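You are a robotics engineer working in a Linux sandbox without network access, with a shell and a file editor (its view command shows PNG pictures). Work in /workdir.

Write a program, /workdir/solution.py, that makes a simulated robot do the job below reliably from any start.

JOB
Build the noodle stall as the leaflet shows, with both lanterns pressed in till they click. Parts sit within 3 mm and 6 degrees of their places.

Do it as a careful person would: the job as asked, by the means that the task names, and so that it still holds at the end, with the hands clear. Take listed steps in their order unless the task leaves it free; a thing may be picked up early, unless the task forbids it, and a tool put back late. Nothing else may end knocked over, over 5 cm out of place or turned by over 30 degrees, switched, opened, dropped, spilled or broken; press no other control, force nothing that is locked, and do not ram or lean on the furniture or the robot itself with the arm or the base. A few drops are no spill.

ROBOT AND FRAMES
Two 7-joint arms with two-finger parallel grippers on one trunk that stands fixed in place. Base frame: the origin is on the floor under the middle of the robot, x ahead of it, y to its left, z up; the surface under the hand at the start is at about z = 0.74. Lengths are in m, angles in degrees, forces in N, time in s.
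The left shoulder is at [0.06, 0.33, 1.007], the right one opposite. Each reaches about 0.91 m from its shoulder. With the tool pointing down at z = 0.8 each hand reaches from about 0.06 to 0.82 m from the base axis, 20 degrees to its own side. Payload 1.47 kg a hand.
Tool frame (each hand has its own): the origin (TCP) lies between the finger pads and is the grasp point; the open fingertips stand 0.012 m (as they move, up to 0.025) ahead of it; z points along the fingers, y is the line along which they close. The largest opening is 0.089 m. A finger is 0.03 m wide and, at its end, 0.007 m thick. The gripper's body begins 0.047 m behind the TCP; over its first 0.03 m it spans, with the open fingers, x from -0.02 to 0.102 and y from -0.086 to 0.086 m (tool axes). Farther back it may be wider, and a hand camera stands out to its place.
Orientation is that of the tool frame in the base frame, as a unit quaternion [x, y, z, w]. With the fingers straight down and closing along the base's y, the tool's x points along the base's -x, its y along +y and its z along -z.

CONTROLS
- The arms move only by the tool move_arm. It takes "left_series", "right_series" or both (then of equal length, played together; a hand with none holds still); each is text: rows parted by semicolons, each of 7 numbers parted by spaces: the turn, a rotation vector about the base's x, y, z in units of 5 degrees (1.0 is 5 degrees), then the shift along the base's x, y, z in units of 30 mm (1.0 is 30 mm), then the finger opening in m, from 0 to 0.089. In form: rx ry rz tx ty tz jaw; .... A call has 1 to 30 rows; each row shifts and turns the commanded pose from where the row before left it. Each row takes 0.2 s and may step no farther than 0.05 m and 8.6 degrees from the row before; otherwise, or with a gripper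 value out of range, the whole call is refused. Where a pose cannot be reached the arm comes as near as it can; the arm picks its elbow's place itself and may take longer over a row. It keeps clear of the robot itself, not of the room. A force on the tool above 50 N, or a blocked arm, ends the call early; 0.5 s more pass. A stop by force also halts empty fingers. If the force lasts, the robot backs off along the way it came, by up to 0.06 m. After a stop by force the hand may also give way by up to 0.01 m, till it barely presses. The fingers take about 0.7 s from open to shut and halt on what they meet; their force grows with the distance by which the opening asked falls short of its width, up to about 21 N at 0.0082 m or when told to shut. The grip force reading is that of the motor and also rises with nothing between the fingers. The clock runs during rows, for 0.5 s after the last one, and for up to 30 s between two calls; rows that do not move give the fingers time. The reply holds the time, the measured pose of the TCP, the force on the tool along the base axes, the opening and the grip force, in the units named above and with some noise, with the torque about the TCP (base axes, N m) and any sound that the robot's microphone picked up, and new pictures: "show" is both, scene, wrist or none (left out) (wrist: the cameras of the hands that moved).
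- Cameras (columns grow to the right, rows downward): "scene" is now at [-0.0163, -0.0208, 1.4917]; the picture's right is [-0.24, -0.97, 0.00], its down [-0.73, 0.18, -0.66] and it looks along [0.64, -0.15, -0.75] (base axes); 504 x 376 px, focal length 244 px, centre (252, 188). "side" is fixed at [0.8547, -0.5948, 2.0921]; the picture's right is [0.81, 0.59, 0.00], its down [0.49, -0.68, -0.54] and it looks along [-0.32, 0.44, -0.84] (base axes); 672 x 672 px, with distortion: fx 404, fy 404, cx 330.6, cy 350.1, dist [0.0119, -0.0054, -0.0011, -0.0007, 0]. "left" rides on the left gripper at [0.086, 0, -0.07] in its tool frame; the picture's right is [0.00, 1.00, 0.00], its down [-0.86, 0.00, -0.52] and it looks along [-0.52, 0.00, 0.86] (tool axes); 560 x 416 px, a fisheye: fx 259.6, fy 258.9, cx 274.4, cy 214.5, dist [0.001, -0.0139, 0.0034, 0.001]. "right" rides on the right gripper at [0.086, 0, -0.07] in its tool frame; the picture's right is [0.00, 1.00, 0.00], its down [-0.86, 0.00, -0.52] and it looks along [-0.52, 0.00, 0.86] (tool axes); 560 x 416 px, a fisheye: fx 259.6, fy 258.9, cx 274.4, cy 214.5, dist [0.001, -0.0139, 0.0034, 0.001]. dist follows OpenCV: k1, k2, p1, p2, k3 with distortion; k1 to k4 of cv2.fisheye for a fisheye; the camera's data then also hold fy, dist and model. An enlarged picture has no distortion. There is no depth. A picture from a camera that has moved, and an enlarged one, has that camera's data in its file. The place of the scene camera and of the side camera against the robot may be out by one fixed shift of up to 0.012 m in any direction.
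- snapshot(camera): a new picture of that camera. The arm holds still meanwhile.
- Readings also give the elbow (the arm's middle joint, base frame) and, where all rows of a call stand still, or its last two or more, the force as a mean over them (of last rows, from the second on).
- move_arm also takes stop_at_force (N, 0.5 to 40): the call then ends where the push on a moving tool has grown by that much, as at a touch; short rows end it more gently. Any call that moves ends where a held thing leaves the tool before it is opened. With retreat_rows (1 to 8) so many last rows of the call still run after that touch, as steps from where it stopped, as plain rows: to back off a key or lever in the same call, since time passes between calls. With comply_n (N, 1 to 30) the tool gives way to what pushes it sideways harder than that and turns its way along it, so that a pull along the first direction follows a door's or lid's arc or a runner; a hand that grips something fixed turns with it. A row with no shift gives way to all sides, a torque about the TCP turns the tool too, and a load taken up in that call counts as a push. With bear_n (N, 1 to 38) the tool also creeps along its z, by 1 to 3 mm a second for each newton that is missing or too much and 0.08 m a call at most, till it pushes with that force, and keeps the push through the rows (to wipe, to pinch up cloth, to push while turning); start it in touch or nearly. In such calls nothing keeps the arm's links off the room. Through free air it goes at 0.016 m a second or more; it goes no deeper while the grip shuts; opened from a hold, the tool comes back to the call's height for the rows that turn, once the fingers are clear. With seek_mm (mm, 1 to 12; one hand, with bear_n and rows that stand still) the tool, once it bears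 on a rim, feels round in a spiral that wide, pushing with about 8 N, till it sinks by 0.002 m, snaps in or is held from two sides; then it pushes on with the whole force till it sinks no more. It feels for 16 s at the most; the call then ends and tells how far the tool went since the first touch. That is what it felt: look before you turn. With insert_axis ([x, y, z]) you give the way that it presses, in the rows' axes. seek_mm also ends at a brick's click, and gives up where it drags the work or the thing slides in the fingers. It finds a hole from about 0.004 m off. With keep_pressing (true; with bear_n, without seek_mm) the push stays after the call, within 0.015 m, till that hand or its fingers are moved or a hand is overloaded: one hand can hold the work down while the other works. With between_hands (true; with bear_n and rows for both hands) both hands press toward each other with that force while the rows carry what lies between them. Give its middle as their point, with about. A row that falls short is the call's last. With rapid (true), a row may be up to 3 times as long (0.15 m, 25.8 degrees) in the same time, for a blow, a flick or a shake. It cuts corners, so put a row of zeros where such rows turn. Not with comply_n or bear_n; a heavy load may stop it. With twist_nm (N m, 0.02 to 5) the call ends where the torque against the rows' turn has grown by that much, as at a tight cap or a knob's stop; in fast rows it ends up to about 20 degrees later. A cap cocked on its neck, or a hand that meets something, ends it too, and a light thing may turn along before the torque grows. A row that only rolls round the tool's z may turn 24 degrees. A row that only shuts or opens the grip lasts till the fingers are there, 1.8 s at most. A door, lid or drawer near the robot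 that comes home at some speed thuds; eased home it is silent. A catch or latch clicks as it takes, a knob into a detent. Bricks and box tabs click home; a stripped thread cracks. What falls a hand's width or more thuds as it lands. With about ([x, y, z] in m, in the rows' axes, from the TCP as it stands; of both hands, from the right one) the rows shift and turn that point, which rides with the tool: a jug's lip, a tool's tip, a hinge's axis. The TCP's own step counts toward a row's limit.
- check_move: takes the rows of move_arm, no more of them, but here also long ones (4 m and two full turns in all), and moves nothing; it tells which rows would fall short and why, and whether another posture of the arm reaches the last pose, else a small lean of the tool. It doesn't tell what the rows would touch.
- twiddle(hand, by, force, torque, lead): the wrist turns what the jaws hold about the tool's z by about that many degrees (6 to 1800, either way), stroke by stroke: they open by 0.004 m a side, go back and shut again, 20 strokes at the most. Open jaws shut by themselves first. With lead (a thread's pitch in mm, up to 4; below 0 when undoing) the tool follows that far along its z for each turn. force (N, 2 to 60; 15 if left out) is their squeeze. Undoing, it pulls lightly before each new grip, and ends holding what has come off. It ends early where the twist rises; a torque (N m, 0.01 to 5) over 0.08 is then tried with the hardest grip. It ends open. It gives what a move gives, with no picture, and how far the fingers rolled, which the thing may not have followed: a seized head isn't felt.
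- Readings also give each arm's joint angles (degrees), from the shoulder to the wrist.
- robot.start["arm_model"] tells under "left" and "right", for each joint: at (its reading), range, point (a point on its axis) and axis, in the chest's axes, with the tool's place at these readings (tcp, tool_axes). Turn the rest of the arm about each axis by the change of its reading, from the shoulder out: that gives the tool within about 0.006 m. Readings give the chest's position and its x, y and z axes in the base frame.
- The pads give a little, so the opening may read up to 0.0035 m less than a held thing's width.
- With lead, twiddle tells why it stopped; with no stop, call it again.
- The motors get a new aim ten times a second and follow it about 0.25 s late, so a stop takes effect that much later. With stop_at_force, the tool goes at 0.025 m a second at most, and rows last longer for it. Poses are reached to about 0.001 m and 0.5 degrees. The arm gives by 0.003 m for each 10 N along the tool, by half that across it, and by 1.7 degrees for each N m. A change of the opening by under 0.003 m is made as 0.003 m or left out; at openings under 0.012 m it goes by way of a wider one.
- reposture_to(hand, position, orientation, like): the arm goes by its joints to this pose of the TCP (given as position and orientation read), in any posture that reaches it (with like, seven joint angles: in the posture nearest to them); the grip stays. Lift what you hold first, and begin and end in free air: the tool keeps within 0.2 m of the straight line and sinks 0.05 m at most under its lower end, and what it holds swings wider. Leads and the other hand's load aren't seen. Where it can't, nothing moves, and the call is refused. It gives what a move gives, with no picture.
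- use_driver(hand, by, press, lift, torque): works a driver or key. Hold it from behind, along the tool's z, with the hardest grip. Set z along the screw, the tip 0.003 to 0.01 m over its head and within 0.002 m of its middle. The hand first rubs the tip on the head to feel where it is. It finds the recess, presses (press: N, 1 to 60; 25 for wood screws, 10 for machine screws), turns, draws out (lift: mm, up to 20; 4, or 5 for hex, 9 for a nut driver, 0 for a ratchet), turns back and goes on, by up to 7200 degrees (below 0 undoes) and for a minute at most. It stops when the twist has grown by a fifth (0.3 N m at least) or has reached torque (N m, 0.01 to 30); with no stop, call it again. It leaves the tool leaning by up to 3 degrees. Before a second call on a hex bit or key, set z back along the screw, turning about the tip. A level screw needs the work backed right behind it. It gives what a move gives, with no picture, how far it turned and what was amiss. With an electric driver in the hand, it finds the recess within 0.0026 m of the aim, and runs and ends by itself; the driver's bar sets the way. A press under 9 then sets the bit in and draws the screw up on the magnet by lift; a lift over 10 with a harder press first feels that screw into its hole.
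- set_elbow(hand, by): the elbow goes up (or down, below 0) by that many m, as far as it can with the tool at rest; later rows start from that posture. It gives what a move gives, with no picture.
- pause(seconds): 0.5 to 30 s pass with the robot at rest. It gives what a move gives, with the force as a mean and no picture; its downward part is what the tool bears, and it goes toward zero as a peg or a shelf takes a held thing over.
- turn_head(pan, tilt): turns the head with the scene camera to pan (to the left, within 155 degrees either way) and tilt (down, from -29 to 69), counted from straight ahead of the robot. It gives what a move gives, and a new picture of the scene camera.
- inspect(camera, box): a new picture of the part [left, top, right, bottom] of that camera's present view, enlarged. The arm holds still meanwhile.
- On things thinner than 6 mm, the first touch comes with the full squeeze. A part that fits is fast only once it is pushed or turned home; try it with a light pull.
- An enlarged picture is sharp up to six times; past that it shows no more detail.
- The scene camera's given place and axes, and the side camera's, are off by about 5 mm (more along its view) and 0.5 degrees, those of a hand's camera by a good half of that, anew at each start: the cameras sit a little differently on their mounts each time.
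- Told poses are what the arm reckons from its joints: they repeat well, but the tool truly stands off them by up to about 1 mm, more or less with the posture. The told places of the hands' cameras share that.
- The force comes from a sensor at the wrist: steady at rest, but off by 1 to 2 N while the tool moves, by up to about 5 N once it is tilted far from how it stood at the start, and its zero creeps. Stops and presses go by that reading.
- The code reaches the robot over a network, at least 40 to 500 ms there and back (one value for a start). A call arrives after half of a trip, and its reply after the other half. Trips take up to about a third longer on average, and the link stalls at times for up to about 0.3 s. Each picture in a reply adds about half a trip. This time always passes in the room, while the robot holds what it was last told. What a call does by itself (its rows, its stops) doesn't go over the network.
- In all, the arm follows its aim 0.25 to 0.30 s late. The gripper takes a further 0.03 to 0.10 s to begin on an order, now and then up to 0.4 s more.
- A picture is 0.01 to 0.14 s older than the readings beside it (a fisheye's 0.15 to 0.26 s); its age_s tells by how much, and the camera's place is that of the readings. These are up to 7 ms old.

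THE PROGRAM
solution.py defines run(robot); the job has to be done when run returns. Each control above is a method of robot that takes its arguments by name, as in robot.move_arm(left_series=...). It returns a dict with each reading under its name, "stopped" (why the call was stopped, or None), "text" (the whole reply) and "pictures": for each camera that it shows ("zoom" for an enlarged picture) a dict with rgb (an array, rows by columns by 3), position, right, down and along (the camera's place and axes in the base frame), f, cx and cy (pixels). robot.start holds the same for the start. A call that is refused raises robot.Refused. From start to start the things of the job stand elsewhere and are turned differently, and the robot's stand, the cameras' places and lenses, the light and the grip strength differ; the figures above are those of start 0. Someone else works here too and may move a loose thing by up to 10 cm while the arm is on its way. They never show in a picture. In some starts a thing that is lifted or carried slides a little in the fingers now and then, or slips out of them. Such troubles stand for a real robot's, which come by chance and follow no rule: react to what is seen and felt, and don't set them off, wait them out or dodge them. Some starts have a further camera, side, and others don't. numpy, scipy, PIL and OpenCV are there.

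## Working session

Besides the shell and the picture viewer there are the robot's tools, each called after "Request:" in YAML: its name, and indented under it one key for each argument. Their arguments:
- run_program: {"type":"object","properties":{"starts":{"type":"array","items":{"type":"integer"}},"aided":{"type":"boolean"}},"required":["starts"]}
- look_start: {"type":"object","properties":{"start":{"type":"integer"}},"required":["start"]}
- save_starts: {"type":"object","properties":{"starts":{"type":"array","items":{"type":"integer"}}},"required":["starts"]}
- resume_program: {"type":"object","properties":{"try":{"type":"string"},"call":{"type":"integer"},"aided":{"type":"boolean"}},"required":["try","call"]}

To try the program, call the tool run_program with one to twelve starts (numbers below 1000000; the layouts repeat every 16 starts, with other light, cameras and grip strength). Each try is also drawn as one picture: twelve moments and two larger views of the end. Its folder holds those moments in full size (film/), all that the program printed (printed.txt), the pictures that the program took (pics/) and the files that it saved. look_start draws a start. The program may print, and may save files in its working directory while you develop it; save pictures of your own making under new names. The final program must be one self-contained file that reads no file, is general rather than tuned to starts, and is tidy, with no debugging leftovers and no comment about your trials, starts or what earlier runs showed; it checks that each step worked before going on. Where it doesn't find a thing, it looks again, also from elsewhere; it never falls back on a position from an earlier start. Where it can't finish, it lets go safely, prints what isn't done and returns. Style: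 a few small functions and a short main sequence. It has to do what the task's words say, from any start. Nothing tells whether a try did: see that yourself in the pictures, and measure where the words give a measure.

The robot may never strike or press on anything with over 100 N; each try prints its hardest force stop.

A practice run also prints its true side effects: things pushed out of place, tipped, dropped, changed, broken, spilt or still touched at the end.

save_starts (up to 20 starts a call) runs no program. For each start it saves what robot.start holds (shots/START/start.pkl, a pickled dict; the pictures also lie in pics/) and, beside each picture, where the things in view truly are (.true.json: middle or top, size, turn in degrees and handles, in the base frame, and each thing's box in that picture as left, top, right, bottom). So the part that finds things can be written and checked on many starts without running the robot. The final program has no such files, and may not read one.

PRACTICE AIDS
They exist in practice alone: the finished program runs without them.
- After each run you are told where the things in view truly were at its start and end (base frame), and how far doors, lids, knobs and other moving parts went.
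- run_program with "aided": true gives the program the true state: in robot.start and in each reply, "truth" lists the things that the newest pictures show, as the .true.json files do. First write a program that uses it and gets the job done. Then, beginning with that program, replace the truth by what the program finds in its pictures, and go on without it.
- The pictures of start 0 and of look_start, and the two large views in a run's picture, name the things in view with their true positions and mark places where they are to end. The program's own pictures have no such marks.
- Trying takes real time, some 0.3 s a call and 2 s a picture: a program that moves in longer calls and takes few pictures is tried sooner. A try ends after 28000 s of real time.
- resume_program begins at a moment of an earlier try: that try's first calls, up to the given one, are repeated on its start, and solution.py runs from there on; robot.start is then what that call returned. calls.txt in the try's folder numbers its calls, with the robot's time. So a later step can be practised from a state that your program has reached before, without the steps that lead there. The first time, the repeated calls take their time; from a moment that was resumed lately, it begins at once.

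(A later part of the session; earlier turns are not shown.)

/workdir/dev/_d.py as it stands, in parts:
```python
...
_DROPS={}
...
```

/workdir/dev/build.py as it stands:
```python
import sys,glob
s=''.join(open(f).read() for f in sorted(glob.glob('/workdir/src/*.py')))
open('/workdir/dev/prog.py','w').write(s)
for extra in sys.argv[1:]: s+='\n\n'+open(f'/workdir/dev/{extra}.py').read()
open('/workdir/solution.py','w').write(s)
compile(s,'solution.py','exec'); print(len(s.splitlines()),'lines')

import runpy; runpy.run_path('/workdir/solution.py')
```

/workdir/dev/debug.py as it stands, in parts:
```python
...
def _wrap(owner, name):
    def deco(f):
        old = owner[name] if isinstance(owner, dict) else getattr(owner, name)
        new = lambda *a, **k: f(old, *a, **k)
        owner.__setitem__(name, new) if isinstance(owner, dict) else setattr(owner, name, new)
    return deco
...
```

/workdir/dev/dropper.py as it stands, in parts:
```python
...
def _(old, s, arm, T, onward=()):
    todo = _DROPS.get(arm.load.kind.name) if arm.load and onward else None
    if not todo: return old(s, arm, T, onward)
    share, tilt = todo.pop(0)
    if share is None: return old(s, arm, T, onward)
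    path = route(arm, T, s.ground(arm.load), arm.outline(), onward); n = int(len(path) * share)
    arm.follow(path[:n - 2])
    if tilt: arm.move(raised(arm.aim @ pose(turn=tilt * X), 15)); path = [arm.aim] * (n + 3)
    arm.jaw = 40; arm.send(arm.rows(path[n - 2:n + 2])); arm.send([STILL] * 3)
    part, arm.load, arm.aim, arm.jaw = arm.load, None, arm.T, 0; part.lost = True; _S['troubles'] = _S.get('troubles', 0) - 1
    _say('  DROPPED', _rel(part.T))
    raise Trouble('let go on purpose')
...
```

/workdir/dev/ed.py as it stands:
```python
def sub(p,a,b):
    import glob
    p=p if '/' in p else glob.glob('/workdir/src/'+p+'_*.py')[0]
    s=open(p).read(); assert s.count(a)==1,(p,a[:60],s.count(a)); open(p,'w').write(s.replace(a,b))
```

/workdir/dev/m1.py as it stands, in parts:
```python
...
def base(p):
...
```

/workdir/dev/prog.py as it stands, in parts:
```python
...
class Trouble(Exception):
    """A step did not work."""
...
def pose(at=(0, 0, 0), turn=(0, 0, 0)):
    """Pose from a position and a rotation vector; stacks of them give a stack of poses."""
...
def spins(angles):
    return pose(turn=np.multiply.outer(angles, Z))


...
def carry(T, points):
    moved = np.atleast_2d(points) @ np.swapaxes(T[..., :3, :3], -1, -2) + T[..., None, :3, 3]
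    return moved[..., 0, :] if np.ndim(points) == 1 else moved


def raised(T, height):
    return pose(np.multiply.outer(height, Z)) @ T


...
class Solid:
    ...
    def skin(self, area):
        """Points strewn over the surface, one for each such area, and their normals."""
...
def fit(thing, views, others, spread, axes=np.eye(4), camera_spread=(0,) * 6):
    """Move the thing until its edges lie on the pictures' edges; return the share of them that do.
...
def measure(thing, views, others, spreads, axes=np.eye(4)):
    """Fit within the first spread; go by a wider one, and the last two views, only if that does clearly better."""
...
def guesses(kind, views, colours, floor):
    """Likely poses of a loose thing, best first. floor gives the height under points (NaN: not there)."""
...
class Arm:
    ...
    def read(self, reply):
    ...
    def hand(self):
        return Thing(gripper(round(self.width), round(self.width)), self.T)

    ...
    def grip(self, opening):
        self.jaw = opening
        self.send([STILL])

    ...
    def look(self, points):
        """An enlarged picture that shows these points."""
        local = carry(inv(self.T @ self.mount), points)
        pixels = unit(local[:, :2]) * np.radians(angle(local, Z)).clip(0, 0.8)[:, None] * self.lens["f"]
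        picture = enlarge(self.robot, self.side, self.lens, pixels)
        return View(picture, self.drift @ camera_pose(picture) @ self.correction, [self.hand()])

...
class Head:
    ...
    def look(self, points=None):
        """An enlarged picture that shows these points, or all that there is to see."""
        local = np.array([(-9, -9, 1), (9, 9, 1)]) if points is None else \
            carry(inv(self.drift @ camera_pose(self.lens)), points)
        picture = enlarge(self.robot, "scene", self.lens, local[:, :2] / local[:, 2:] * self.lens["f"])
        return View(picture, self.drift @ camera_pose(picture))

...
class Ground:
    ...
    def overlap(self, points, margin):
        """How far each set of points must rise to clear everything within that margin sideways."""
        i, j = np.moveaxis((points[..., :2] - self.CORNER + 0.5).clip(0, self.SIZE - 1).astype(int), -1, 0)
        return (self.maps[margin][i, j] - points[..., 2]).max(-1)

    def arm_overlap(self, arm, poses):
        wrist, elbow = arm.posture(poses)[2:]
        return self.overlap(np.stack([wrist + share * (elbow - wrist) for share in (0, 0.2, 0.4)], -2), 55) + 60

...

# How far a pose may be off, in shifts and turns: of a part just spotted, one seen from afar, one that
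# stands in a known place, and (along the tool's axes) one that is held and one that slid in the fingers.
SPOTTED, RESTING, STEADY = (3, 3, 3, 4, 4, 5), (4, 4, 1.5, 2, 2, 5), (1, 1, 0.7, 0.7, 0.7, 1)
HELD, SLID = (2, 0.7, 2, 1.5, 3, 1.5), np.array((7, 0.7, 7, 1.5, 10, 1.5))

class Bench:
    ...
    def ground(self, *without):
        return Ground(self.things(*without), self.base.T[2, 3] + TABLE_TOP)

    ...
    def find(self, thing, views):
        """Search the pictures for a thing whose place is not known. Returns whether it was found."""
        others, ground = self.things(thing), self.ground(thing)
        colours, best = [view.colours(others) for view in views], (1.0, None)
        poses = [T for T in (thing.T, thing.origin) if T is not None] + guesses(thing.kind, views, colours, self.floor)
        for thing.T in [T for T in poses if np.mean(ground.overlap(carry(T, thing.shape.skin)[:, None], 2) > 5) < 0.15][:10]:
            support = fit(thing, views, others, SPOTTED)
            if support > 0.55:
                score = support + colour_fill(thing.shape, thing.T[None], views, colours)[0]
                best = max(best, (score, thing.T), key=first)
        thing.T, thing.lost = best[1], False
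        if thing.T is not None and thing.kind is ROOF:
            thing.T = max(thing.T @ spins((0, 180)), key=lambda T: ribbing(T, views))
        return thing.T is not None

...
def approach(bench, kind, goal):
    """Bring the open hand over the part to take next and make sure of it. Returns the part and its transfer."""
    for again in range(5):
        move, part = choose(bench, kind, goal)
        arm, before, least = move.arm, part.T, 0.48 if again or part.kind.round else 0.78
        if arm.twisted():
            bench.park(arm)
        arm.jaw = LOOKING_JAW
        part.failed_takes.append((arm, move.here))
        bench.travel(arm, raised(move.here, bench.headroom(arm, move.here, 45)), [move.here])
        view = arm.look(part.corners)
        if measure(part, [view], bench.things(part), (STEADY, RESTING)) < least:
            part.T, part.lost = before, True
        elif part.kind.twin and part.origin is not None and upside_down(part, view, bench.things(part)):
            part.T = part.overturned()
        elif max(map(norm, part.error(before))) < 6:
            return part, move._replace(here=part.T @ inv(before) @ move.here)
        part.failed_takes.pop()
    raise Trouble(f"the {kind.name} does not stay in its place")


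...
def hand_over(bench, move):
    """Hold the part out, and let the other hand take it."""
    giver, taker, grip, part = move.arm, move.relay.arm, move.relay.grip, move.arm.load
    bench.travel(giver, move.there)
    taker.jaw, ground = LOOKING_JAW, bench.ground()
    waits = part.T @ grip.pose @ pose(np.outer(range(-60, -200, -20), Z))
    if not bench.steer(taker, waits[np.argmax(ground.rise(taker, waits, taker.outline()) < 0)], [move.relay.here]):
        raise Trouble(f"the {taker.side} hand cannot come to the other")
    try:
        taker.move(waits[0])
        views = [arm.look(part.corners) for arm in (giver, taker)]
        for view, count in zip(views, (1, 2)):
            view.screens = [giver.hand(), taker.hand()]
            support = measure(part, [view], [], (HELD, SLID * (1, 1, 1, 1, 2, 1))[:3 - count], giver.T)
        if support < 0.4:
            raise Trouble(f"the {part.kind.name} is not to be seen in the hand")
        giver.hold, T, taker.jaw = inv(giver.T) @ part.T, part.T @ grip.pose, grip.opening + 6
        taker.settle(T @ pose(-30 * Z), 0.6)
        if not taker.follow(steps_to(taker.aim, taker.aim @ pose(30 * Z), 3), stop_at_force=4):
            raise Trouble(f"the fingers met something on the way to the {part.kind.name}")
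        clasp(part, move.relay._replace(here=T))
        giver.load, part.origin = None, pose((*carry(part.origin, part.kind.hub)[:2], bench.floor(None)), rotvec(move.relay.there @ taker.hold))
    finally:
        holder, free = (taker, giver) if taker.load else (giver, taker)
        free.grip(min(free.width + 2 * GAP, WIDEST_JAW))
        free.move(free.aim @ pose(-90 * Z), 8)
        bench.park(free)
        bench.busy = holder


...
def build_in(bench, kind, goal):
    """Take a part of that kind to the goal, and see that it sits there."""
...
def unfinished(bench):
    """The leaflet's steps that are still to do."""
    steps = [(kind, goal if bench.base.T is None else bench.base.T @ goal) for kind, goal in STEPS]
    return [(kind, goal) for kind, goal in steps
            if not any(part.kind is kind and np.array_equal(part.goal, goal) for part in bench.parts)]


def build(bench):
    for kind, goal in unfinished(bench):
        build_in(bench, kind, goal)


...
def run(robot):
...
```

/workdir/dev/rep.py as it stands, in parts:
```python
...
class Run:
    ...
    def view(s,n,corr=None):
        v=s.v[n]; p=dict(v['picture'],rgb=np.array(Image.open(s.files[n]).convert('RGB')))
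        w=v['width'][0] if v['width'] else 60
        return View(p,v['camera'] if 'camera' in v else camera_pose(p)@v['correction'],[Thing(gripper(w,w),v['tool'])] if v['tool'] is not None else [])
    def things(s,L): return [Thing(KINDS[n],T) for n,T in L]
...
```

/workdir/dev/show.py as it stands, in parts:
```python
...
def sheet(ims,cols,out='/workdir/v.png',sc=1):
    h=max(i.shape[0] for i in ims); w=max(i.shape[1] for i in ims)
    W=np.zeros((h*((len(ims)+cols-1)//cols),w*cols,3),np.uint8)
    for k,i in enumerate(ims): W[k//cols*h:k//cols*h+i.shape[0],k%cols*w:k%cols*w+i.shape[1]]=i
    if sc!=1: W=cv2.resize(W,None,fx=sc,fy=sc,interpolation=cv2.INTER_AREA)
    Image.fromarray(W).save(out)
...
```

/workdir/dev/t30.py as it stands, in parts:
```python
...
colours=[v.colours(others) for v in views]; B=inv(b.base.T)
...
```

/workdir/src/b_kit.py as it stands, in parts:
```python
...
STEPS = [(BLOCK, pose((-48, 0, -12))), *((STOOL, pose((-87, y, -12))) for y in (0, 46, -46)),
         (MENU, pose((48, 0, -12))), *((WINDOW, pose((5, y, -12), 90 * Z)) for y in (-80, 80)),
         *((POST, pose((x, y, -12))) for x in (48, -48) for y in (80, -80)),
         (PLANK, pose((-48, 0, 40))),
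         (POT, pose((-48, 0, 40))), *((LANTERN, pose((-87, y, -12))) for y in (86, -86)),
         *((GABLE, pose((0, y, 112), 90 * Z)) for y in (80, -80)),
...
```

```bash
cd /workdir/runs; cut -c1-200 028_start24/debug.txt
```

```text
[0|308] STEP window wall [  5.  80. -12.] tilt 0.0 yaw 90.0
[0|308]   plan window wall [-198.2  200.   -16.7] tilt 89.4 yaw -7.2 cost 30.0 final False 5s
[483|311]   fit#0 window wall [0] 0.62 moved [ 0.8 -0.6 -0. ] [0.2 0.7 0. ]
[483|311]   fit#2 window wall [0] 0.71 moved [ 0.7 -0.9 -0. ] [ 0.7  0.6 -0. ]
[487|314]   find#0 window wall 1 [-197.3  200.   -15.1] tilt 89.9 yaw 138.7
[487|314]   plan window wall [-197.3  200.   -15.1] tilt 89.9 yaw 138.7 cost 28.9 final False 9s
[495|316]       off by [-1.04  1.95 -0.6 ] [23.6, 37.2, 27.7, 95.6, -20.6, 52.2, -9.7]
[495|317]   fit#4 window wall [2] 0.63 moved [-0.3 -0.4 -0.6] [ 0.   0.  -0.1]
[495|317]   fit#6 window wall [2] 0.62 moved [-0.3 -0.5 -0.6] [ 0.   0.  -0.1]
[495|317]   upside_down True 2
[495|317]   plan window wall [-125.   170.9  -15.9] tilt 89.8 yaw -95.7 cost 27.1 final False 3s
[503|320]   upside_down False 3
[514|327]     shut right 64.0 [-134.6  174.2    2.2] tilt 0.1 yaw -21.6 roll 70 f [-2.6 -3.4  6.9]
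[517|328]   HANDOVER right [21.56  0.   10.  ] -> [ 0.   -1.68 77.51]
[523|330]       joints right [ 13. -21.   6. 143.  66.  59.  80.]
[531|336]   fit#12 window wall [4] 0.73 moved [-0.7  2.9  0.1] [-0.1 -0.3 -0.1]
[531|336]   fit#14 window wall [4] 0.74 moved [-0.7  2.9  0.1] [-0.  -0.3 -0.1]
[531|336]   fit#16 window wall [5] 0.66 moved [-1.2  0.7  4.1] [ 0.6 -1.7  1.3]
[537|339]     shut left 3.8 [-225.6  111.   298.2] tilt 35.9 yaw 1.8 roll -14 f [-0.1  0.4  0.2]
[542|341]       off by [1.71 0.46 0.97] [7.7, -27.3, -2.6, 139.5, 55.6, 72.7, 84.0]
[551|345]       off by [ 1.74 -0.6   1.14] [32.8, 35.5, 1.4, 72.0, -7.3, 64.4, 36.5]
[551|345]       joints left [33. 36.  1. 72. -7. 64. 36.]
[551|347]     corrected left [ 0.04 -0.95 -3.23] [-0.05  0.06 -0.12]
[551|348]     corrected right [0.24 0.45 2.78] [ 0.08 -0.19  0.1 ]
[551|349]   fit#21 window wall [6, 7, 8, 9] 0.70 moved [-1.3  0.5 -1.9] [ 0.1  1.4 -0.1]
[551|349]   fit#23 window wall [8, 9] 0.88 moved [-0.   1.3 -2.2] [0.5 1.7 0.7]
[551|349]   fit#24 window wall [6, 7, 8, 9] 0.70 moved [-1.3 -0.7  0.3] [-0.4 -0.4 -0.8]
[551|349]   fit#25 window wall [8, 9] 0.87 moved [-0.   1.3 -2.2] [0.5 1.7 0.7]
[551|349]   fit#26 window wall [6, 7, 8, 9] 0.70 moved [-1.3 -0.7  0.3] [-0.4 -0.4 -0.8]
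[551|349]   sight foot [ -0.82  -0.7  117.9 ] rot [ 0.12  1.39 -0.32] | seat 
[558|351]     lower 90.9 F6: went 91.3 hit False f [0.1 0.1 0.1] [ 4.1 79.9 14.7] tilt 0.3 yaw -89.8
[558|355]   sight foot [-0.26  0.26 26.48] rot [-0.57 -0.61  0.18] | seat 
[568|360]     lower 21.0 F6: went 16.8 hit True f [0.4 0.  0.6] [  5.2  79.5 -11.3] tilt 0.1 yaw -89.9
[568|364]   fit#35 window wall [14, 15, 16, 17] 0.78 moved [-0.5 -0.  -1. ] [0.1 0.2 0.1]
[568|364]   sight foot [-0.69  0.08  0.06] rot [0.57 1.03 0.24] | seat 
[575|372]   fit#40 window wall [18, 19, 20, 21] 0.66 moved [-0.5  0.8 -0.3] [-0.4 -0.7  1. ]
[575|372]   DONE window wall foot [-0.3   0.35 -0.29] rot [0.14 0.3  1.23]
[588|378] end 260s real
```

View /workdir/runs/028_start24/film.png

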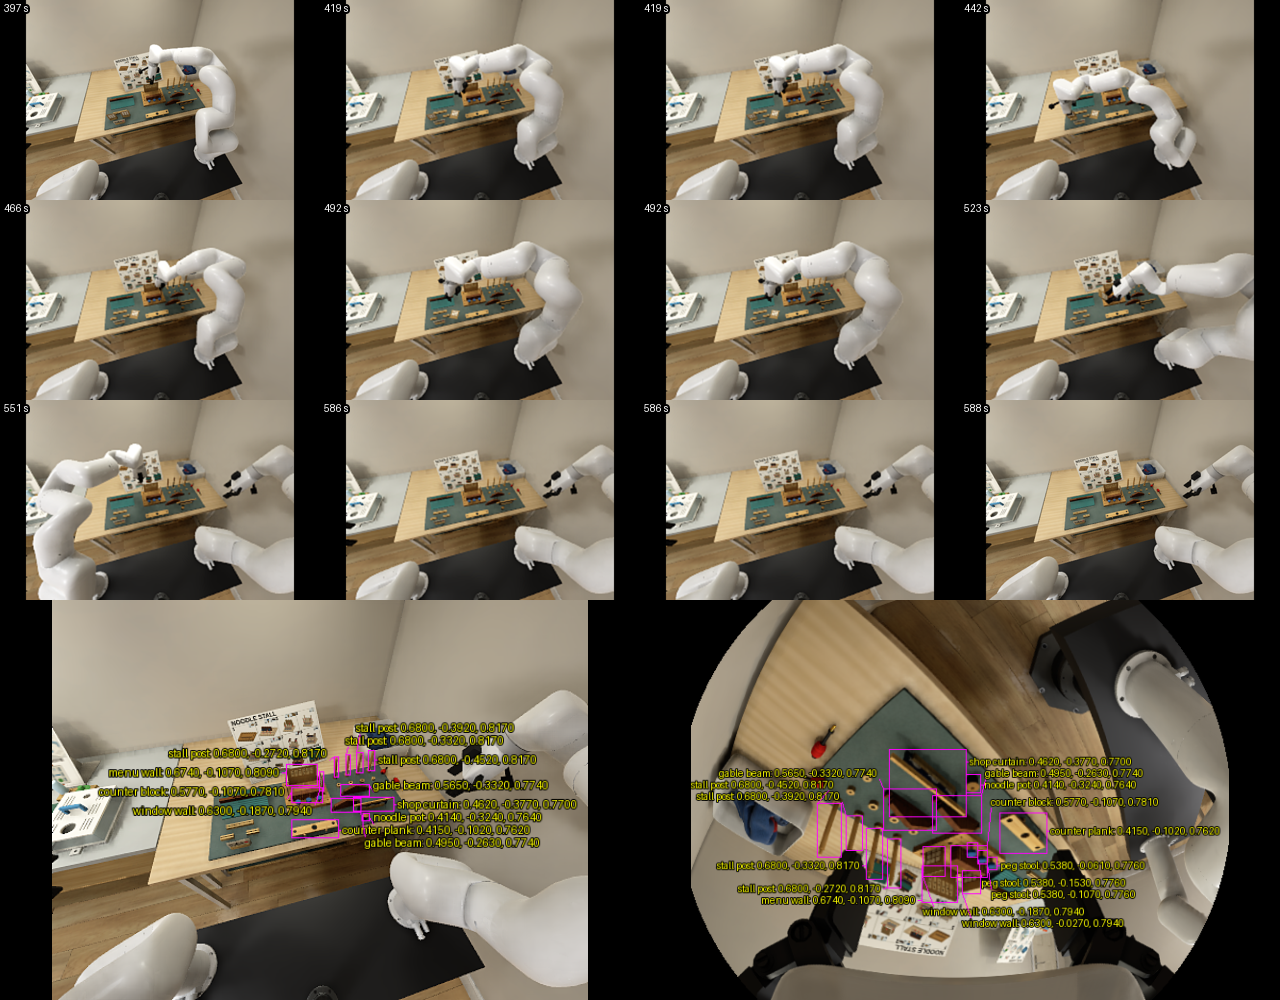

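```bash
cd /workdir/dev; cat fits.py; cat show.py | head -30; python3 - <<'E'
from rep import *
r=Run('028_start24')
sheet([(255*(r.view(n).rgb/255)**0.7).astype(np.uint8) for n in (0,3,4,5,11,19)],3,sc=0.8)
E
```

```text
# fits.py RUN cols i j k ...: overlays of the last view of these fits (append v for all views, z for a crop on the part)
from rep import *
r=Run(sys.argv[1]); ims=[]
for a in sys.argv[3:]:
    f,t,views,others=r.fit(int(re.sub(r'\D','',a))); t.T=f['T']
    for v in (views if 'v' in a else views[-1:]):
        im=overlay(P,v,[t]+[o for o in others if o.kind is BASE and 'b' in a],others+[t],f"{a} {f['kind']} {f['r']:.2f}",gamma=0.6)
        ims.append(im)
sheet(ims,int(sys.argv[2]),sc=float(__import__('os').environ.get('SC',1)))
import numpy as np,cv2
from PIL import Image
LUT=np.array([(230,170,60),(120,60,30),(40,90,255),(255,0,0),(0,200,180),(0,0,0),(255,255,255),(70,110,80),(200,190,160),(255,0,255)],np.uint8)
def sheet(ims,cols,out='/workdir/v.png',sc=1):
    h=max(i.shape[0] for i in ims); w=max(i.shape[1] for i in ims)
    W=np.zeros((h*((len(ims)+cols-1)//cols),w*cols,3),np.uint8)
    for k,i in enumerate(ims): W[k//cols*h:k//cols*h+i.shape[0],k%cols*w:k%cols*w+i.shape[1]]=i
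    if sc!=1: W=cv2.resize(W,None,fx=sc,fy=sc,interpolation=cv2.INTER_AREA)
    Image.fromarray(W).save(out)
def overlay(P,view,things,others=(),label='',gamma=0.8,sc=1):
    im=(255*(view.rgb/255)**gamma).astype(np.uint8)
    if sc!=1: im=cv2.resize(im,None,fx=sc,fy=sc,interpolation=cv2.INTER_CUBIC)
    for t in things:
        if t.T is None: continue
        pts,_=P.visible_edges(t,view,[o for o in others if o is not t])
        for u in (view.project(pts)+.5)*sc-.5: im[int(round(u[1])),int(round(u[0]))]=(0,255,255); im[int(round(u[1]))+1,int(round(u[0]))]=(0,255,255)
    cv2.putText(im,label,(4,14),0,.5,(255,0,255))
    return im
```

View /workdir/v.png

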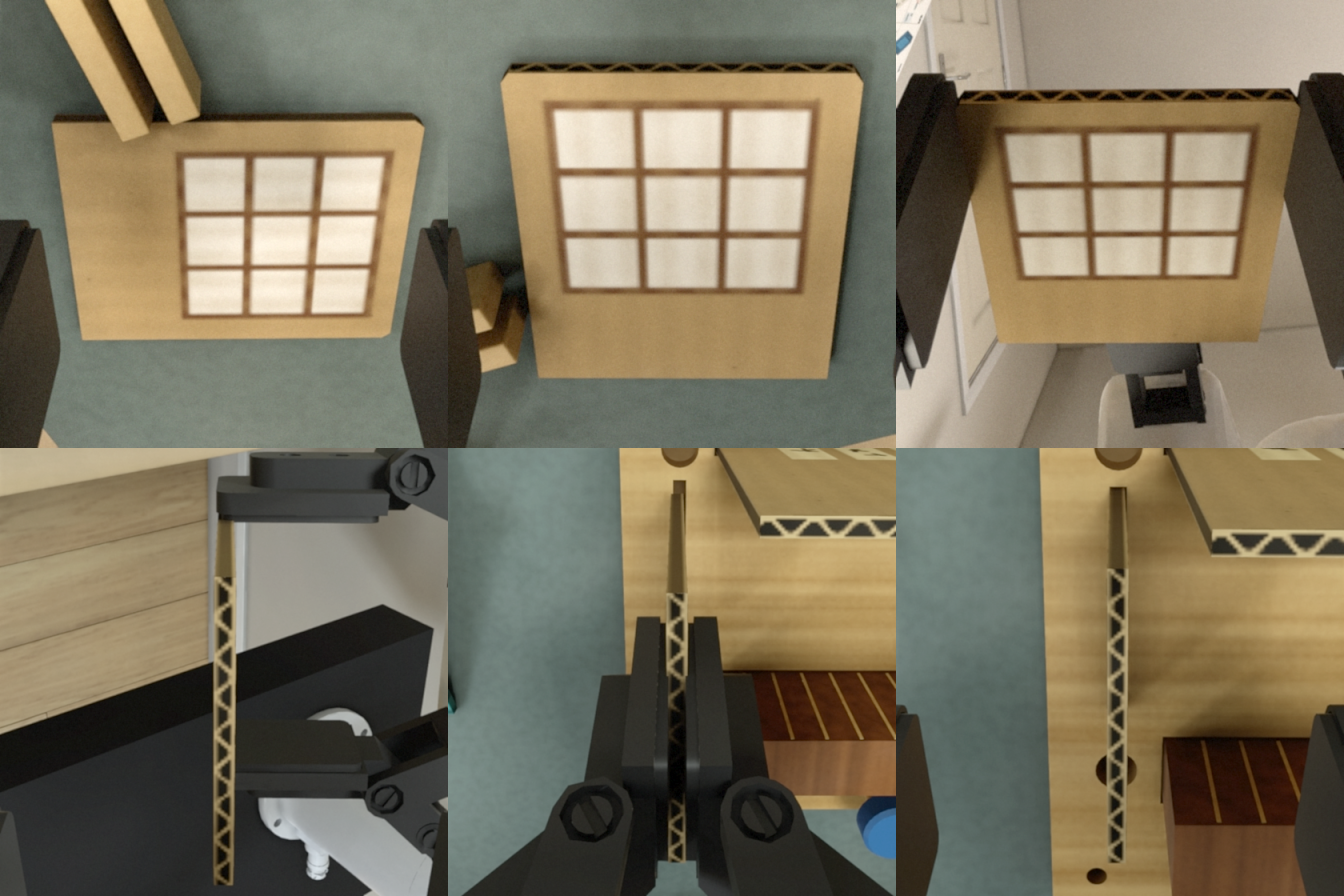

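```bash
cd /workdir/dev; python3 - <<'E'
from ed import sub
sub('e','''    def arm_overlap(self, arm, poses):''','''    def has_room(self, shape, T):
        return np.mean(self.overlap(carry(T, shape.skin)[:, None], 2) > 5) < 0.15

    def lay(self, shape, T):
        """The pose in which something laid down like this comes to rest, tilted by what lies under it."""
        middle = carry(T, shape.skin.mean(0))
        tilts = np.multiply.outer(range(0, 40, 3), carry(spins(range(0, 360, 15)), X)).reshape(-1, 3)
        poses = pose(middle, tilts) @ pose(-middle) @ T
        lifts = self.overlap(carry(poses, shape.outline), 2)
        return raised(poses[lifts.argmin()], lifts.min())

    def arm_overlap(self, arm, poses):''')
sub('f','''        poses = [T for T in (thing.T, thing.origin) if T is not None] + guesses(thing.kind, views, colours, self.floor)
        for thing.T in [T for T in poses if np.mean(ground.overlap(carry(T, thing.shape.skin)[:, None], 2) > 5) < 0.15][:10]:
            support = fit(thing, views, others, SPOTTED)
            if support > 0.55:
''','''        poses = [T for T in (thing.T, thing.origin) if T is not None] + guesses(thing.kind, views, colours, self.floor)
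        trials = [(T, SPOTTED) for T in poses if ground.has_room(thing.shape, T)][:10]
        if thing.origin is not None:
            trials += [(ground.lay(thing.shape, T), TUMBLED) for T in poses[2:12]]
        for thing.T, spread in trials:
            support = fit(thing, views, others, spread)
            support = support if spread is SPOTTED else fit(thing, views, others, SPOTTED) - 0.05
            if support > 0.55:
''')
sub('f','''# How far a pose may be off, in shifts and turns: of a part just spotted, one seen from afar, one that
# stands in a known place, and (along the tool's axes) one that is held and one that slid in the fingers.
SPOTTED, RESTING, STEADY = (3, 3, 3, 4, 4, 5), (4, 4, 1.5, 2, 2, 5), (1, 1, 0.7, 0.7, 0.7, 1)
''','''# How far a pose may be off, in shifts and turns: of a part that fell, one just spotted, one seen from afar, one that
# stands in a known place, and (along the tool's axes) one that is held and one that slid in the fingers.
TUMBLED, SPOTTED = (7, 7, 7, 10, 10, 7), (3, 3, 3, 4, 4, 5)
RESTING, STEADY = (4, 4, 1.5, 2, 2, 5), (1, 1, 0.7, 0.7, 0.7, 1)
''')
sub('g','''        views = [arm.look(part.corners) for arm in (giver, taker)]
        for view, count in zip(views, (1, 2)):
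            view.screens = [giver.hand(), taker.hand()]
            support = measure(part, [view], [], (HELD, SLID * (1, 1, 1, 1, 2, 1))[:3 - count], giver.T)
        if support < 0.4:
            raise Trouble(f"the {part.kind.name} is not to be seen in the hand")
        giver.hold, T, taker.jaw = inv(giver.T) @ part.T, part.T @ grip.pose, grip.opening + 6
''','''        measure(part, [giver.look(part.corners)], [taker.hand()], (HELD, SLID), giver.T)
        giver.hold = inv(giver.T) @ part.T
        if measure(part, [taker.look(part.corners)], [giver.hand()], [(4, 4, 4, 1.5, 1.5, 1.5)]) < 0.4:
            raise Trouble(f"the {part.kind.name} is not to be seen in the hand")
        T, taker.jaw = part.T @ grip.pose, grip.opening + 6
''')
sub('g','''    for again in range(5):
        move, part = choose''','''    for again in range(6):
        move, part = choose''')
E
cat > droprun.py <<'E'
# DEVELOPMENT ONLY: drops in a whole run
@_wrap(_G, 'build')
def _(old, b):
    rng = np.random.default_rng(int(abs(b.base.T[0, 3]) * 1000)); u = lambda: (rng.uniform(0.2, 0.55), 0); no = (None, 0)
    _DROPS.update(eval(_PLAN))
    for i, (kind, goal) in enumerate(unfinished(b)):
        if i in _STEPS: build_in(b, kind, goal)
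E
cat > mk.py <<'E'
# mk.py STEPS PLAN
import sys,subprocess
open('/workdir/dev/_d.py','w').write(f'_DROPS={{}}\n_STEPS={sys.argv[1]}\n_PLAN={sys.argv[2]!r}\n'+open('/workdir/dev/dropper.py').read()+open('/workdir/dev/droprun.py').read())
subprocess.run(['python3','/workdir/dev/build.py','debug','goon','_d'],check=True)
E
python3 mk.py "range(11)" "{'counter block':[u()],'stool':[u(),no,u()],'window wall':[u(),u()],'post':[u(),no,u()]}"
```

```text
1875 lines
```

```bash
cd /workdir/dev; python3 mk.py "range(11)" "{'counter block':[u()],'stool':[u(),no,u()],'window wall':[u(),no,u()],'post':[u(),no,u()]}"
```

```text
1875 lines
```

Request:
run_program:
  starts: [32,33,35,36]

```text
start 32: the program ran to its end; ended at 203 s after 89 calls; force stops 0; side effects: stall counter is still touched; picture: runs/029_start32/film.png
truly, at the start (base frame, m): stall post middle [0.73, -0.322, 0.817], turned -90.0 degrees; stall post middle [0.73, -0.382, 0.817], turned -90.0 degrees; stall post middle [0.73, -0.442, 0.817], turned -90.0 degrees; stall post middle [0.73, -0.502, 0.817], turned -90.0 degrees; peg stool middle [0.672, -0.404, 0.77], turned -91.0 degrees; peg stool middle [0.778, -0.344, 0.761], turned -42.0 degrees; peg stool middle [0.553, -0.587, 0.761], turned -111.0 degrees; menu wall middle [0.56, 0.143, 0.803], turned -90.0 degrees; window wall middle [0.512, 0.193, 0.788], turned -90.0 degrees; window wall middle [0.512, 0.093, 0.788], turned -90.0 degrees; counter block middle [0.541, -0.13, 0.775], turned 89.0 degrees; counter plank middle [0.465, -0.152, 0.762], turned -90.0 degrees; noodle pot middle [0.417, -0.136, 0.755], turned 30.0 degrees; gable beam middle [0.596, -0.364, 0.774], turned 151.0 degrees; gable beam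 middle [0.448, -0.363, 0.774], turned -26.0 degrees; shop curtain middle [0.512, -0.427, 0.77], turned -90.0 degrees
truly, at the end (base frame, m): stall post middle [0.73, -0.322, 0.817], turned -90.0 degrees; stall post middle [0.73, -0.382, 0.817], turned -90.0 degrees; stall post middle [0.73, -0.442, 0.817], turned -90.0 degrees; stall post middle [0.73, -0.502, 0.817], turned -90.0 degrees; peg stool middle [0.672, -0.404, 0.77], turned -91.0 degrees; peg stool middle [0.778, -0.344, 0.761], turned -42.0 degrees; peg stool middle [0.553, -0.587, 0.761], turned -111.0 degrees; menu wall middle [0.56, 0.143, 0.803], turned -90.0 degrees; window wall middle [0.512, 0.193, 0.788], turned -90.0 degrees; window wall middle [0.512, 0.093, 0.788], turned -90.0 degrees; counter block middle [0.542, -0.13, 0.8], turned 89.0 degrees; counter plank middle [0.465, -0.152, 0.762], turned -90.0 degrees; noodle pot middle [0.417, -0.136, 0.755], turned 30.0 degrees; gable beam middle [0.596, -0.364, 0.774], turned 151.0 degrees; gable beam middle [0.448, -0.363, 0.774], turned -26.0 degrees; shop curtain middle [0.512, -0.427, 0.77], turned -90.0 degrees
             ~^^^^^^^^^^^^^^
  File "solution.py", line 1810, in _
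    _mark('insert', seat); return old(b, arm, seat, *a)
                                  ~~~^^^^^^^^^^^^^^^^^^
  File "solution.py", line 1555, in insert
    bench.travel(arm, raised(T, bench.headroom(arm, T, sink + 15)), [T])
    ~~~~~~~~~~~~^^^^^^^^^^^^^^^^^^^^^^^^^^^^^^^^^^^^^^^^^^^^^^^^^^^^^^^^
  File "solution.py", line 1685, in <lambda>
    new = lambda *a, **k: f(old, *a, **k)
                          ~^^^^^^^^^^^^^^
  File "solution.py", line 1854, in _
    arm.follow(path[:n - 2])
    ~~~~~~~~~~^^^^^^^^^^^^^^
  File "solution.py", line 1685, in <lambda>
    new = lambda *a, **k: f(old, *a, **k)
                          ~^^^^^^^^^^^^^^
  File "solution.py", line 1724, in _
    ok = old(s, path, **k); d = (s.T - path[-1])[:3, 3]
                                       ~~~~^^^^
IndexError: list index out of range

start 33: the program ran to its end; ended at 210 s after 87 calls; force stops 0; side effects: stall counter is still touched; picture: runs/029_start33/film.png
truly, at the start (base frame, m): stall post middle [0.63, -0.222, 0.817], turned -90.0 degrees; stall post middle [0.63, -0.282, 0.817], turned -90.0 degrees; stall post middle [0.63, -0.342, 0.817], turned -90.0 degrees; stall post middle [0.63, -0.402, 0.817], turned -90.0 degrees; peg stool middle [0.826, -0.313, 0.761], turned -141.0 degrees; peg stool middle [0.672, -0.193, 0.761], turned -130.0 degrees; peg stool middle [0.457, -0.401, 0.77], turned -97.0 degrees; menu wall middle [0.46, 0.243, 0.803], turned -90.0 degrees; window wall middle [0.412, 0.293, 0.788], turned -90.0 degrees; window wall middle [0.412, 0.193, 0.788], turned -90.0 degrees; counter block middle [0.407, -0.11, 0.775], turned -89.0 degrees; counter plank middle [0.365, -0.052, 0.762], turned -90.0 degrees; noodle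 pot middle [0.337, -0.343, 0.764], turned -61.0 degrees; gable beam middle [0.503, -0.274, 0.774], turned -175.0 degrees; gable beam middle [0.465, -0.282, 0.774], turned 0.0 degrees; shop curtain middle [0.412, -0.327, 0.77], turned -90.0 degrees
truly, at the end (base frame, m): stall post middle [0.63, -0.222, 0.817], turned -90.0 degrees; stall post middle [0.63, -0.282, 0.817], turned -90.0 degrees; stall post middle [0.63, -0.342, 0.817], turned -90.0 degrees; stall post middle [0.63, -0.402, 0.817], turned -90.0 degrees; peg stool middle [0.826, -0.313, 0.761], turned -141.0 degrees; peg stool middle [0.672, -0.193, 0.761], turned -130.0 degrees; peg stool middle [0.457, -0.401, 0.77], turned -97.0 degrees; menu wall middle [0.46, 0.243, 0.803], turned -90.0 degrees; window wall middle [0.412, 0.293, 0.788], turned -90.0 degrees; window wall middle [0.412, 0.193, 0.788], turned -90.0 degrees; counter block middle [0.406, -0.11, 0.8], turned -89.0 degrees; counter plank middle [0.365, -0.052, 0.762], turned -90.0 degrees; noodle pot middle [0.337, -0.343, 0.764], turned -61.0 degrees; gable beam middle [0.503, -0.274, 0.774], turned -175.0 degrees; gable beam middle [0.465, -0.282, 0.774], turned 0.0 degrees; shop curtain middle [0.412, -0.327, 0.77], turned -90.0 degrees
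             ~^^^^^^^^^^^^^^
  File "solution.py", line 1810, in _
    _mark('insert', seat); return old(b, arm, seat, *a)
                                  ~~~^^^^^^^^^^^^^^^^^^
  File "solution.py", line 1555, in insert
    bench.travel(arm, raised(T, bench.headroom(arm, T, sink + 15)), [T])
    ~~~~~~~~~~~~^^^^^^^^^^^^^^^^^^^^^^^^^^^^^^^^^^^^^^^^^^^^^^^^^^^^^^^^
  File "solution.py", line 1685, in <lambda>
    new = lambda *a, **k: f(old, *a, **k)
                          ~^^^^^^^^^^^^^^
  File "solution.py", line 1854, in _
    arm.follow(path[:n - 2])
    ~~~~~~~~~~^^^^^^^^^^^^^^
  File "solution.py", line 1685, in <lambda>
    new = lambda *a, **k: f(old, *a, **k)
                          ~^^^^^^^^^^^^^^
  File "solution.py", line 1724, in _
    ok = old(s, path, **k); d = (s.T - path[-1])[:3, 3]
                                       ~~~~^^^^
IndexError: list index out of range

start 35: the program ran to its end; ended at 224 s after 89 calls; force stops 0; side effects: stall counter is still touched; picture: runs/029_start35/film.png
truly, at the start (base frame, m): stall post middle [0.58, -0.222, 0.817], turned -90.0 degrees; stall post middle [0.58, -0.282, 0.817], turned -90.0 degrees; stall post middle [0.58, -0.342, 0.817], turned -90.0 degrees; stall post middle [0.58, -0.402, 0.817], turned -90.0 degrees; peg stool middle [0.521, -0.301, 0.77], turned -50.0 degrees; peg stool middle [0.633, -0.327, 0.761], turned 75.0 degrees; peg stool middle [0.413, -0.498, 0.749], turned 172.0 degrees; menu wall middle [0.41, 0.243, 0.803], turned -90.0 degrees; window wall middle [0.362, 0.293, 0.788], turned -90.0 degrees; window wall middle [0.362, 0.193, 0.788], turned -90.0 degrees; counter block middle [0.374, -0.052, 0.775], turned -90.0 degrees; counter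 plank middle [0.315, -0.052, 0.762], turned -90.0 degrees; noodle pot middle [0.299, -0.392, 0.764], turned -163.0 degrees; gable beam middle [0.465, -0.282, 0.774], turned 0.0 degrees; gable beam middle [0.32, -0.277, 0.774], turned -5.0 degrees; shop curtain middle [0.362, -0.327, 0.77], turned -90.0 degrees
truly, at the end (base frame, m): stall post middle [0.58, -0.222, 0.817], turned -90.0 degrees; stall post middle [0.58, -0.282, 0.817], turned -90.0 degrees; stall post middle [0.58, -0.342, 0.817], turned -90.0 degrees; stall post middle [0.58, -0.402, 0.817], turned -90.0 degrees; peg stool middle [0.521, -0.301, 0.77], turned -50.0 degrees; peg stool middle [0.633, -0.327, 0.761], turned 75.0 degrees; peg stool middle [0.413, -0.498, 0.749], turned 172.0 degrees; menu wall middle [0.41, 0.243, 0.803], turned -90.0 degrees; window wall middle [0.362, 0.293, 0.788], turned -90.0 degrees; window wall middle [0.362, 0.193, 0.788], turned -90.0 degrees; counter block middle [0.373, -0.052, 0.8], turned -90.0 degrees; counter plank middle [0.315, -0.052, 0.762], turned -90.0 degrees; noodle pot middle [0.299, -0.392, 0.764], turned -163.0 degrees; gable beam middle [0.465, -0.282, 0.774], turned 0.0 degrees; gable beam middle [0.32, -0.277, 0.774], turned -5.0 degrees; shop curtain middle [0.362, -0.327, 0.77], turned -90.0 degrees
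             ~^^^^^^^^^^^^^^
  File "solution.py", line 1810, in _
    _mark('insert', seat); return old(b, arm, seat, *a)
                                  ~~~^^^^^^^^^^^^^^^^^^
  File "solution.py", line 1555, in insert
    bench.travel(arm, raised(T, bench.headroom(arm, T, sink + 15)), [T])
    ~~~~~~~~~~~~^^^^^^^^^^^^^^^^^^^^^^^^^^^^^^^^^^^^^^^^^^^^^^^^^^^^^^^^
  File "solution.py", line 1685, in <lambda>
    new = lambda *a, **k: f(old, *a, **k)
                          ~^^^^^^^^^^^^^^
  File "solution.py", line 1854, in _
    arm.follow(path[:n - 2])
    ~~~~~~~~~~^^^^^^^^^^^^^^
  File "solution.py", line 1685, in <lambda>
    new = lambda *a, **k: f(old, *a, **k)
                          ~^^^^^^^^^^^^^^
  File "solution.py", line 1724, in _
    ok = old(s, path, **k); d = (s.T - path[-1])[:3, 3]
                                       ~~~~^^^^
IndexError: list index out of range

start 36: the program ran to its end; ended at 895 s after 414 calls; force stops 0; side effects: none; picture: runs/029_start36/film.png
truly, at the start (base frame, m): stall post middle [0.68, -0.322, 0.817], turned -90.0 degrees; stall post middle [0.68, -0.382, 0.817], turned -90.0 degrees; stall post middle [0.68, -0.442, 0.817], turned -90.0 degrees; stall post middle [0.68, -0.502, 0.817], turned -90.0 degrees; peg stool middle [0.726, -0.29, 0.761], turned 94.0 degrees; peg stool middle [0.762, -0.483, 0.761], turned 13.0 degrees; peg stool middle [0.603, -0.587, 0.761], turned 53.0 degrees; menu wall middle [0.51, 0.143, 0.803], turned -90.0 degrees; window wall middle [0.462, 0.193, 0.788], turned -90.0 degrees; window wall middle [0.462, 0.093, 0.788], turned -90.0 degrees; counter block middle [0.474, -0.152, 0.775], turned -90.0 degrees; counter plank middle [0.415, -0.152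, 0.762], turned -90.0 degrees; noodle pot middle [0.392, -0.276, 0.764], turned -1.0 degrees; gable beam middle [0.565, -0.382, 0.774], turned 0.0 degrees; gable beam middle [0.515, -0.382, 0.774], turned 0.0 degrees; shop curtain middle [0.462, -0.427, 0.77], turned -90.0 degrees
truly, at the end (base frame, m): stall post middle [0.68, -0.322, 0.817], turned -90.0 degrees; stall post middle [0.68, -0.382, 0.817], turned -90.0 degrees; stall post middle [0.68, -0.442, 0.817], turned -90.0 degrees; stall post middle [0.68, -0.502, 0.817], turned -90.0 degrees; peg stool middle [0.538, -0.157, 0.776], turned -10.0 degrees; peg stool middle [0.538, -0.111, 0.776], turned 61.0 degrees; peg stool middle [0.543, -0.471, 0.758], turned 11.0 degrees; menu wall middle [0.673, -0.157, 0.809], turned -90.0 degrees; window wall middle [0.462, 0.193, 0.788], turned -90.0 degrees; window wall middle [0.541, -0.002, 0.751], turned -112.0 degrees; counter block middle [0.577, -0.156, 0.781], turned -90.0 degrees; counter plank middle [0.415, -0.152, 0.762], turned -90.0 degrees; noodle pot middle [0.392, -0.276, 0.764], turned -1.0 degrees; gable beam middle [0.565, -0.382, 0.774], turned 0.0 degrees; gable beam middle [0.515, -0.382, 0.774], turned 0.0 degrees; shop curtain middle [0.462, -0.427, 0.77], turned -90.0 degrees
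Trying again: let go on purpose.
Trying again: let go on purpose.
Trying again: let go on purpose.
DEADEND there is no way to grip the stool
Trying again: let go on purpose.
DEADEND the window wall is not to be seen
DEADEND the window wall is not to be seen
Stopping: the window wall is not to be seen.
Not put in: stool, window wall, window wall, post, post, post, post, counter plank, pot, lantern, lantern, gable beam, gable beam, curtain, roof, sign.
```

```bash
cd /workdir/dev; sed -i 's/n = int(len(path) \* share)/n = max(3, int(len(path) * share))/' dropper.py; grep -n "STEP\|DROPPED\|find#\|TROUBLE\|DEADEND\|plan\|upside\|DONE" ../runs/029_start36/debug.txt | cut -c1-150 | tail -n +11 | head -60
```

```text
25:[173|79] STEP counter block [-48.   0. -12.] tilt 0.0 yaw -0.0
29:[225|93]   DROPPED [-109.2    2.1   41. ] tilt 0.1 yaw 0.0
30:[225|93]   TROUBLE let go on purpose
31:[233|98]   find#10 counter block 22 [-153.     5.4  -19.1] tilt 0.1 yaw 1.0
33:[242|101]   upside_down False 23
41:[275|129]   DONE counter block foot [-0.31  0.23 -0.3 ] rot [-0.01  0.32  0.21]
42:[275|129] STEP stool [-87.   0. -12.] tilt 0.0 yaw -0.0
46:[304|141]   DROPPED [ -46.6 -271.2   43.6] tilt 0.4 yaw 15.0
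47:[304|141]   TROUBLE let go on purpose
48:[310|146]   find#11 stool 37 [ -34.3 -362.4  -19.7] tilt 1.1 yaw 18.8
64:[366|183]   DONE stool foot [ 0.39 -0.    0.6 ] rot [0.14 0.12 0.06]
65:[366|183] STEP stool [-87.  46. -12.] tilt 0.0 yaw -0.0
68:[394|196]   DROPPED [ -56.4 -180.4   45.9] tilt 0.2 yaw 37.2
69:[394|196]   TROUBLE let go on purpose
70:[401|201]   find#12 stool 56 [ -88.4 -296.   -16.4] tilt 75.1 yaw -101.8
83:[457|239]   DONE stool foot [-0.19 -0.4   0.8 ] rot [-0.28 -0.33  0.04]
84:[457|239] STEP stool [-87. -46. -12.] tilt 0.0 yaw -0.0
85:[457|239]   DEADEND there is no way to grip the stool
86:[457|239] STEP menu wall [ 48.   0. -12.] tilt 0.0 yaw -0.0
96:[523|268]   DONE menu wall foot [ 0.06 -0.34  0.07] rot [ 0.05  0.12 -0.16]
97:[523|268] STEP window wall [  5. -80. -12.] tilt 0.0 yaw 90.0
101:[548|281]   DROPPED [-83.7  94.2  61.5] tilt 0.5 yaw -42.3
102:[548|281]   TROUBLE let go on purpose
103:[554|286]   find#13 window wall 88 False
104:[558|289]   find#14 window wall 89 False
105:[564|292]   find#15 window wall 90 False
106:[570|295]   find#16 window wall 91 False
107:[577|298]   find#17 window wall 92 False
108:[583|301]   find#18 window wall 93 False
110:[592|304]   find#19 window wall 94 False
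112:[599|307]   find#20 window wall 95 False
114:[607|310]   find#21 window wall 96 False
116:[613|313]   find#22 window wall 97 False
117:[621|316]   find#23 window wall 98 False
118:[634|320]   find#24 window wall 99 False
120:[647|324]   find#25 window wall 100 False
121:[660|328]   find#26 window wall 101 False
122:[674|332]   find#27 window wall 102 False
124:[688|336]   find#28 window wall 103 False
125:[699|340]   find#29 window wall 104 False
127:[711|344]   find#30 window wall 105 False
128:[724|348]   find#31 window wall 106 False
129:[736|352]   find#32 window wall 107 False
130:[736|352]   DEADEND the window wall is not to be seen
131:[736|352] STEP window wall [  5.  80. -12.] tilt 0.0 yaw 90.0
133:[744|355]   find#33 window wall 108 False
134:[753|359]   find#34 window wall 109 False
136:[760|362]   find#35 window wall 110 False
137:[766|365]   find#36 window wall 111 False
138:[773|368]   find#37 window wall 112 False
139:[779|371]   find#38 window wall 113 False
140:[784|374]   find#39 window wall 114 False
141:[791|377]   find#40 window wall 115 False
142:[801|381]   find#41 window wall 116 False
143:[815|385]   find#42 window wall 117 False
144:[826|389]   find#43 window wall 118 False
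145:[837|393]   find#44 window wall 119 False
146:[849|397]   find#45 window wall 120 False
147:[860|401]   find#46 window wall 121 False
149:[871|405]   find#47 window wall 122 False
```

```bash
cd /workdir/dev; cat t30.py; python3 - <<'E'
from rep import *
r=Run('029_start36')
sheet([(255*(r.view(n).rgb/255)**0.7).astype(np.uint8) for n in (56,88,89,90)]+[LUT[r.view(n).colours(r.things(r.log['finds'][k]['others']))] for n,k in ((56,12),(88,13),(89,14),(90,15))],4,sc=0.7)
E
```

```text
from rep import *
import mock
name,i=sys.argv[1],int(sys.argv[2])
r=Run(name); f=r.log['finds'][i]; views=[r.view(n) for n in f['views']]; K=KINDS[f['kind']]
others=r.things(f['others']); b=mock.make(r.start%16); b.base.T=[t for t in others if t.kind is BASE][0].T; b.leaflet.T=[t for t in others if t.kind is LEAFLET][0].T
colours=[v.colours(others) for v in views]; B=inv(b.base.T)
g=Ground(others,740)
for T in guesses(K,views,colours,b.floor)[:12]:
    t=Thing(K,T); f0=colour_fill(t.shape,T[None],views,colours)[0]; ov=np.mean(g.overlap(carry(T,t.shape.skin)[:,None],2)>5); s=fit(t,views,others,SPOTTED)
    print((B@T)[:3,3].round(),(B@T)[:3,1].round(2),(B@T)[:3,2].round(1),f'{f0:.2f} ov {ov:.2f} fit {s:.2f}',colour_fill(t.shape,t.T[None],views,colours),(B@t.T)[:3,3].round())
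if f['T'] is not None:
    t=Thing(K,f['T']); print('logged',(B@t.T)[:3,3].round(),(B@t.T)[:3,1],(B@t.T)[:3,2],colour_fill(t.shape,t.T[None],views,colours),fit(t,views,others,SPOTTED))
```

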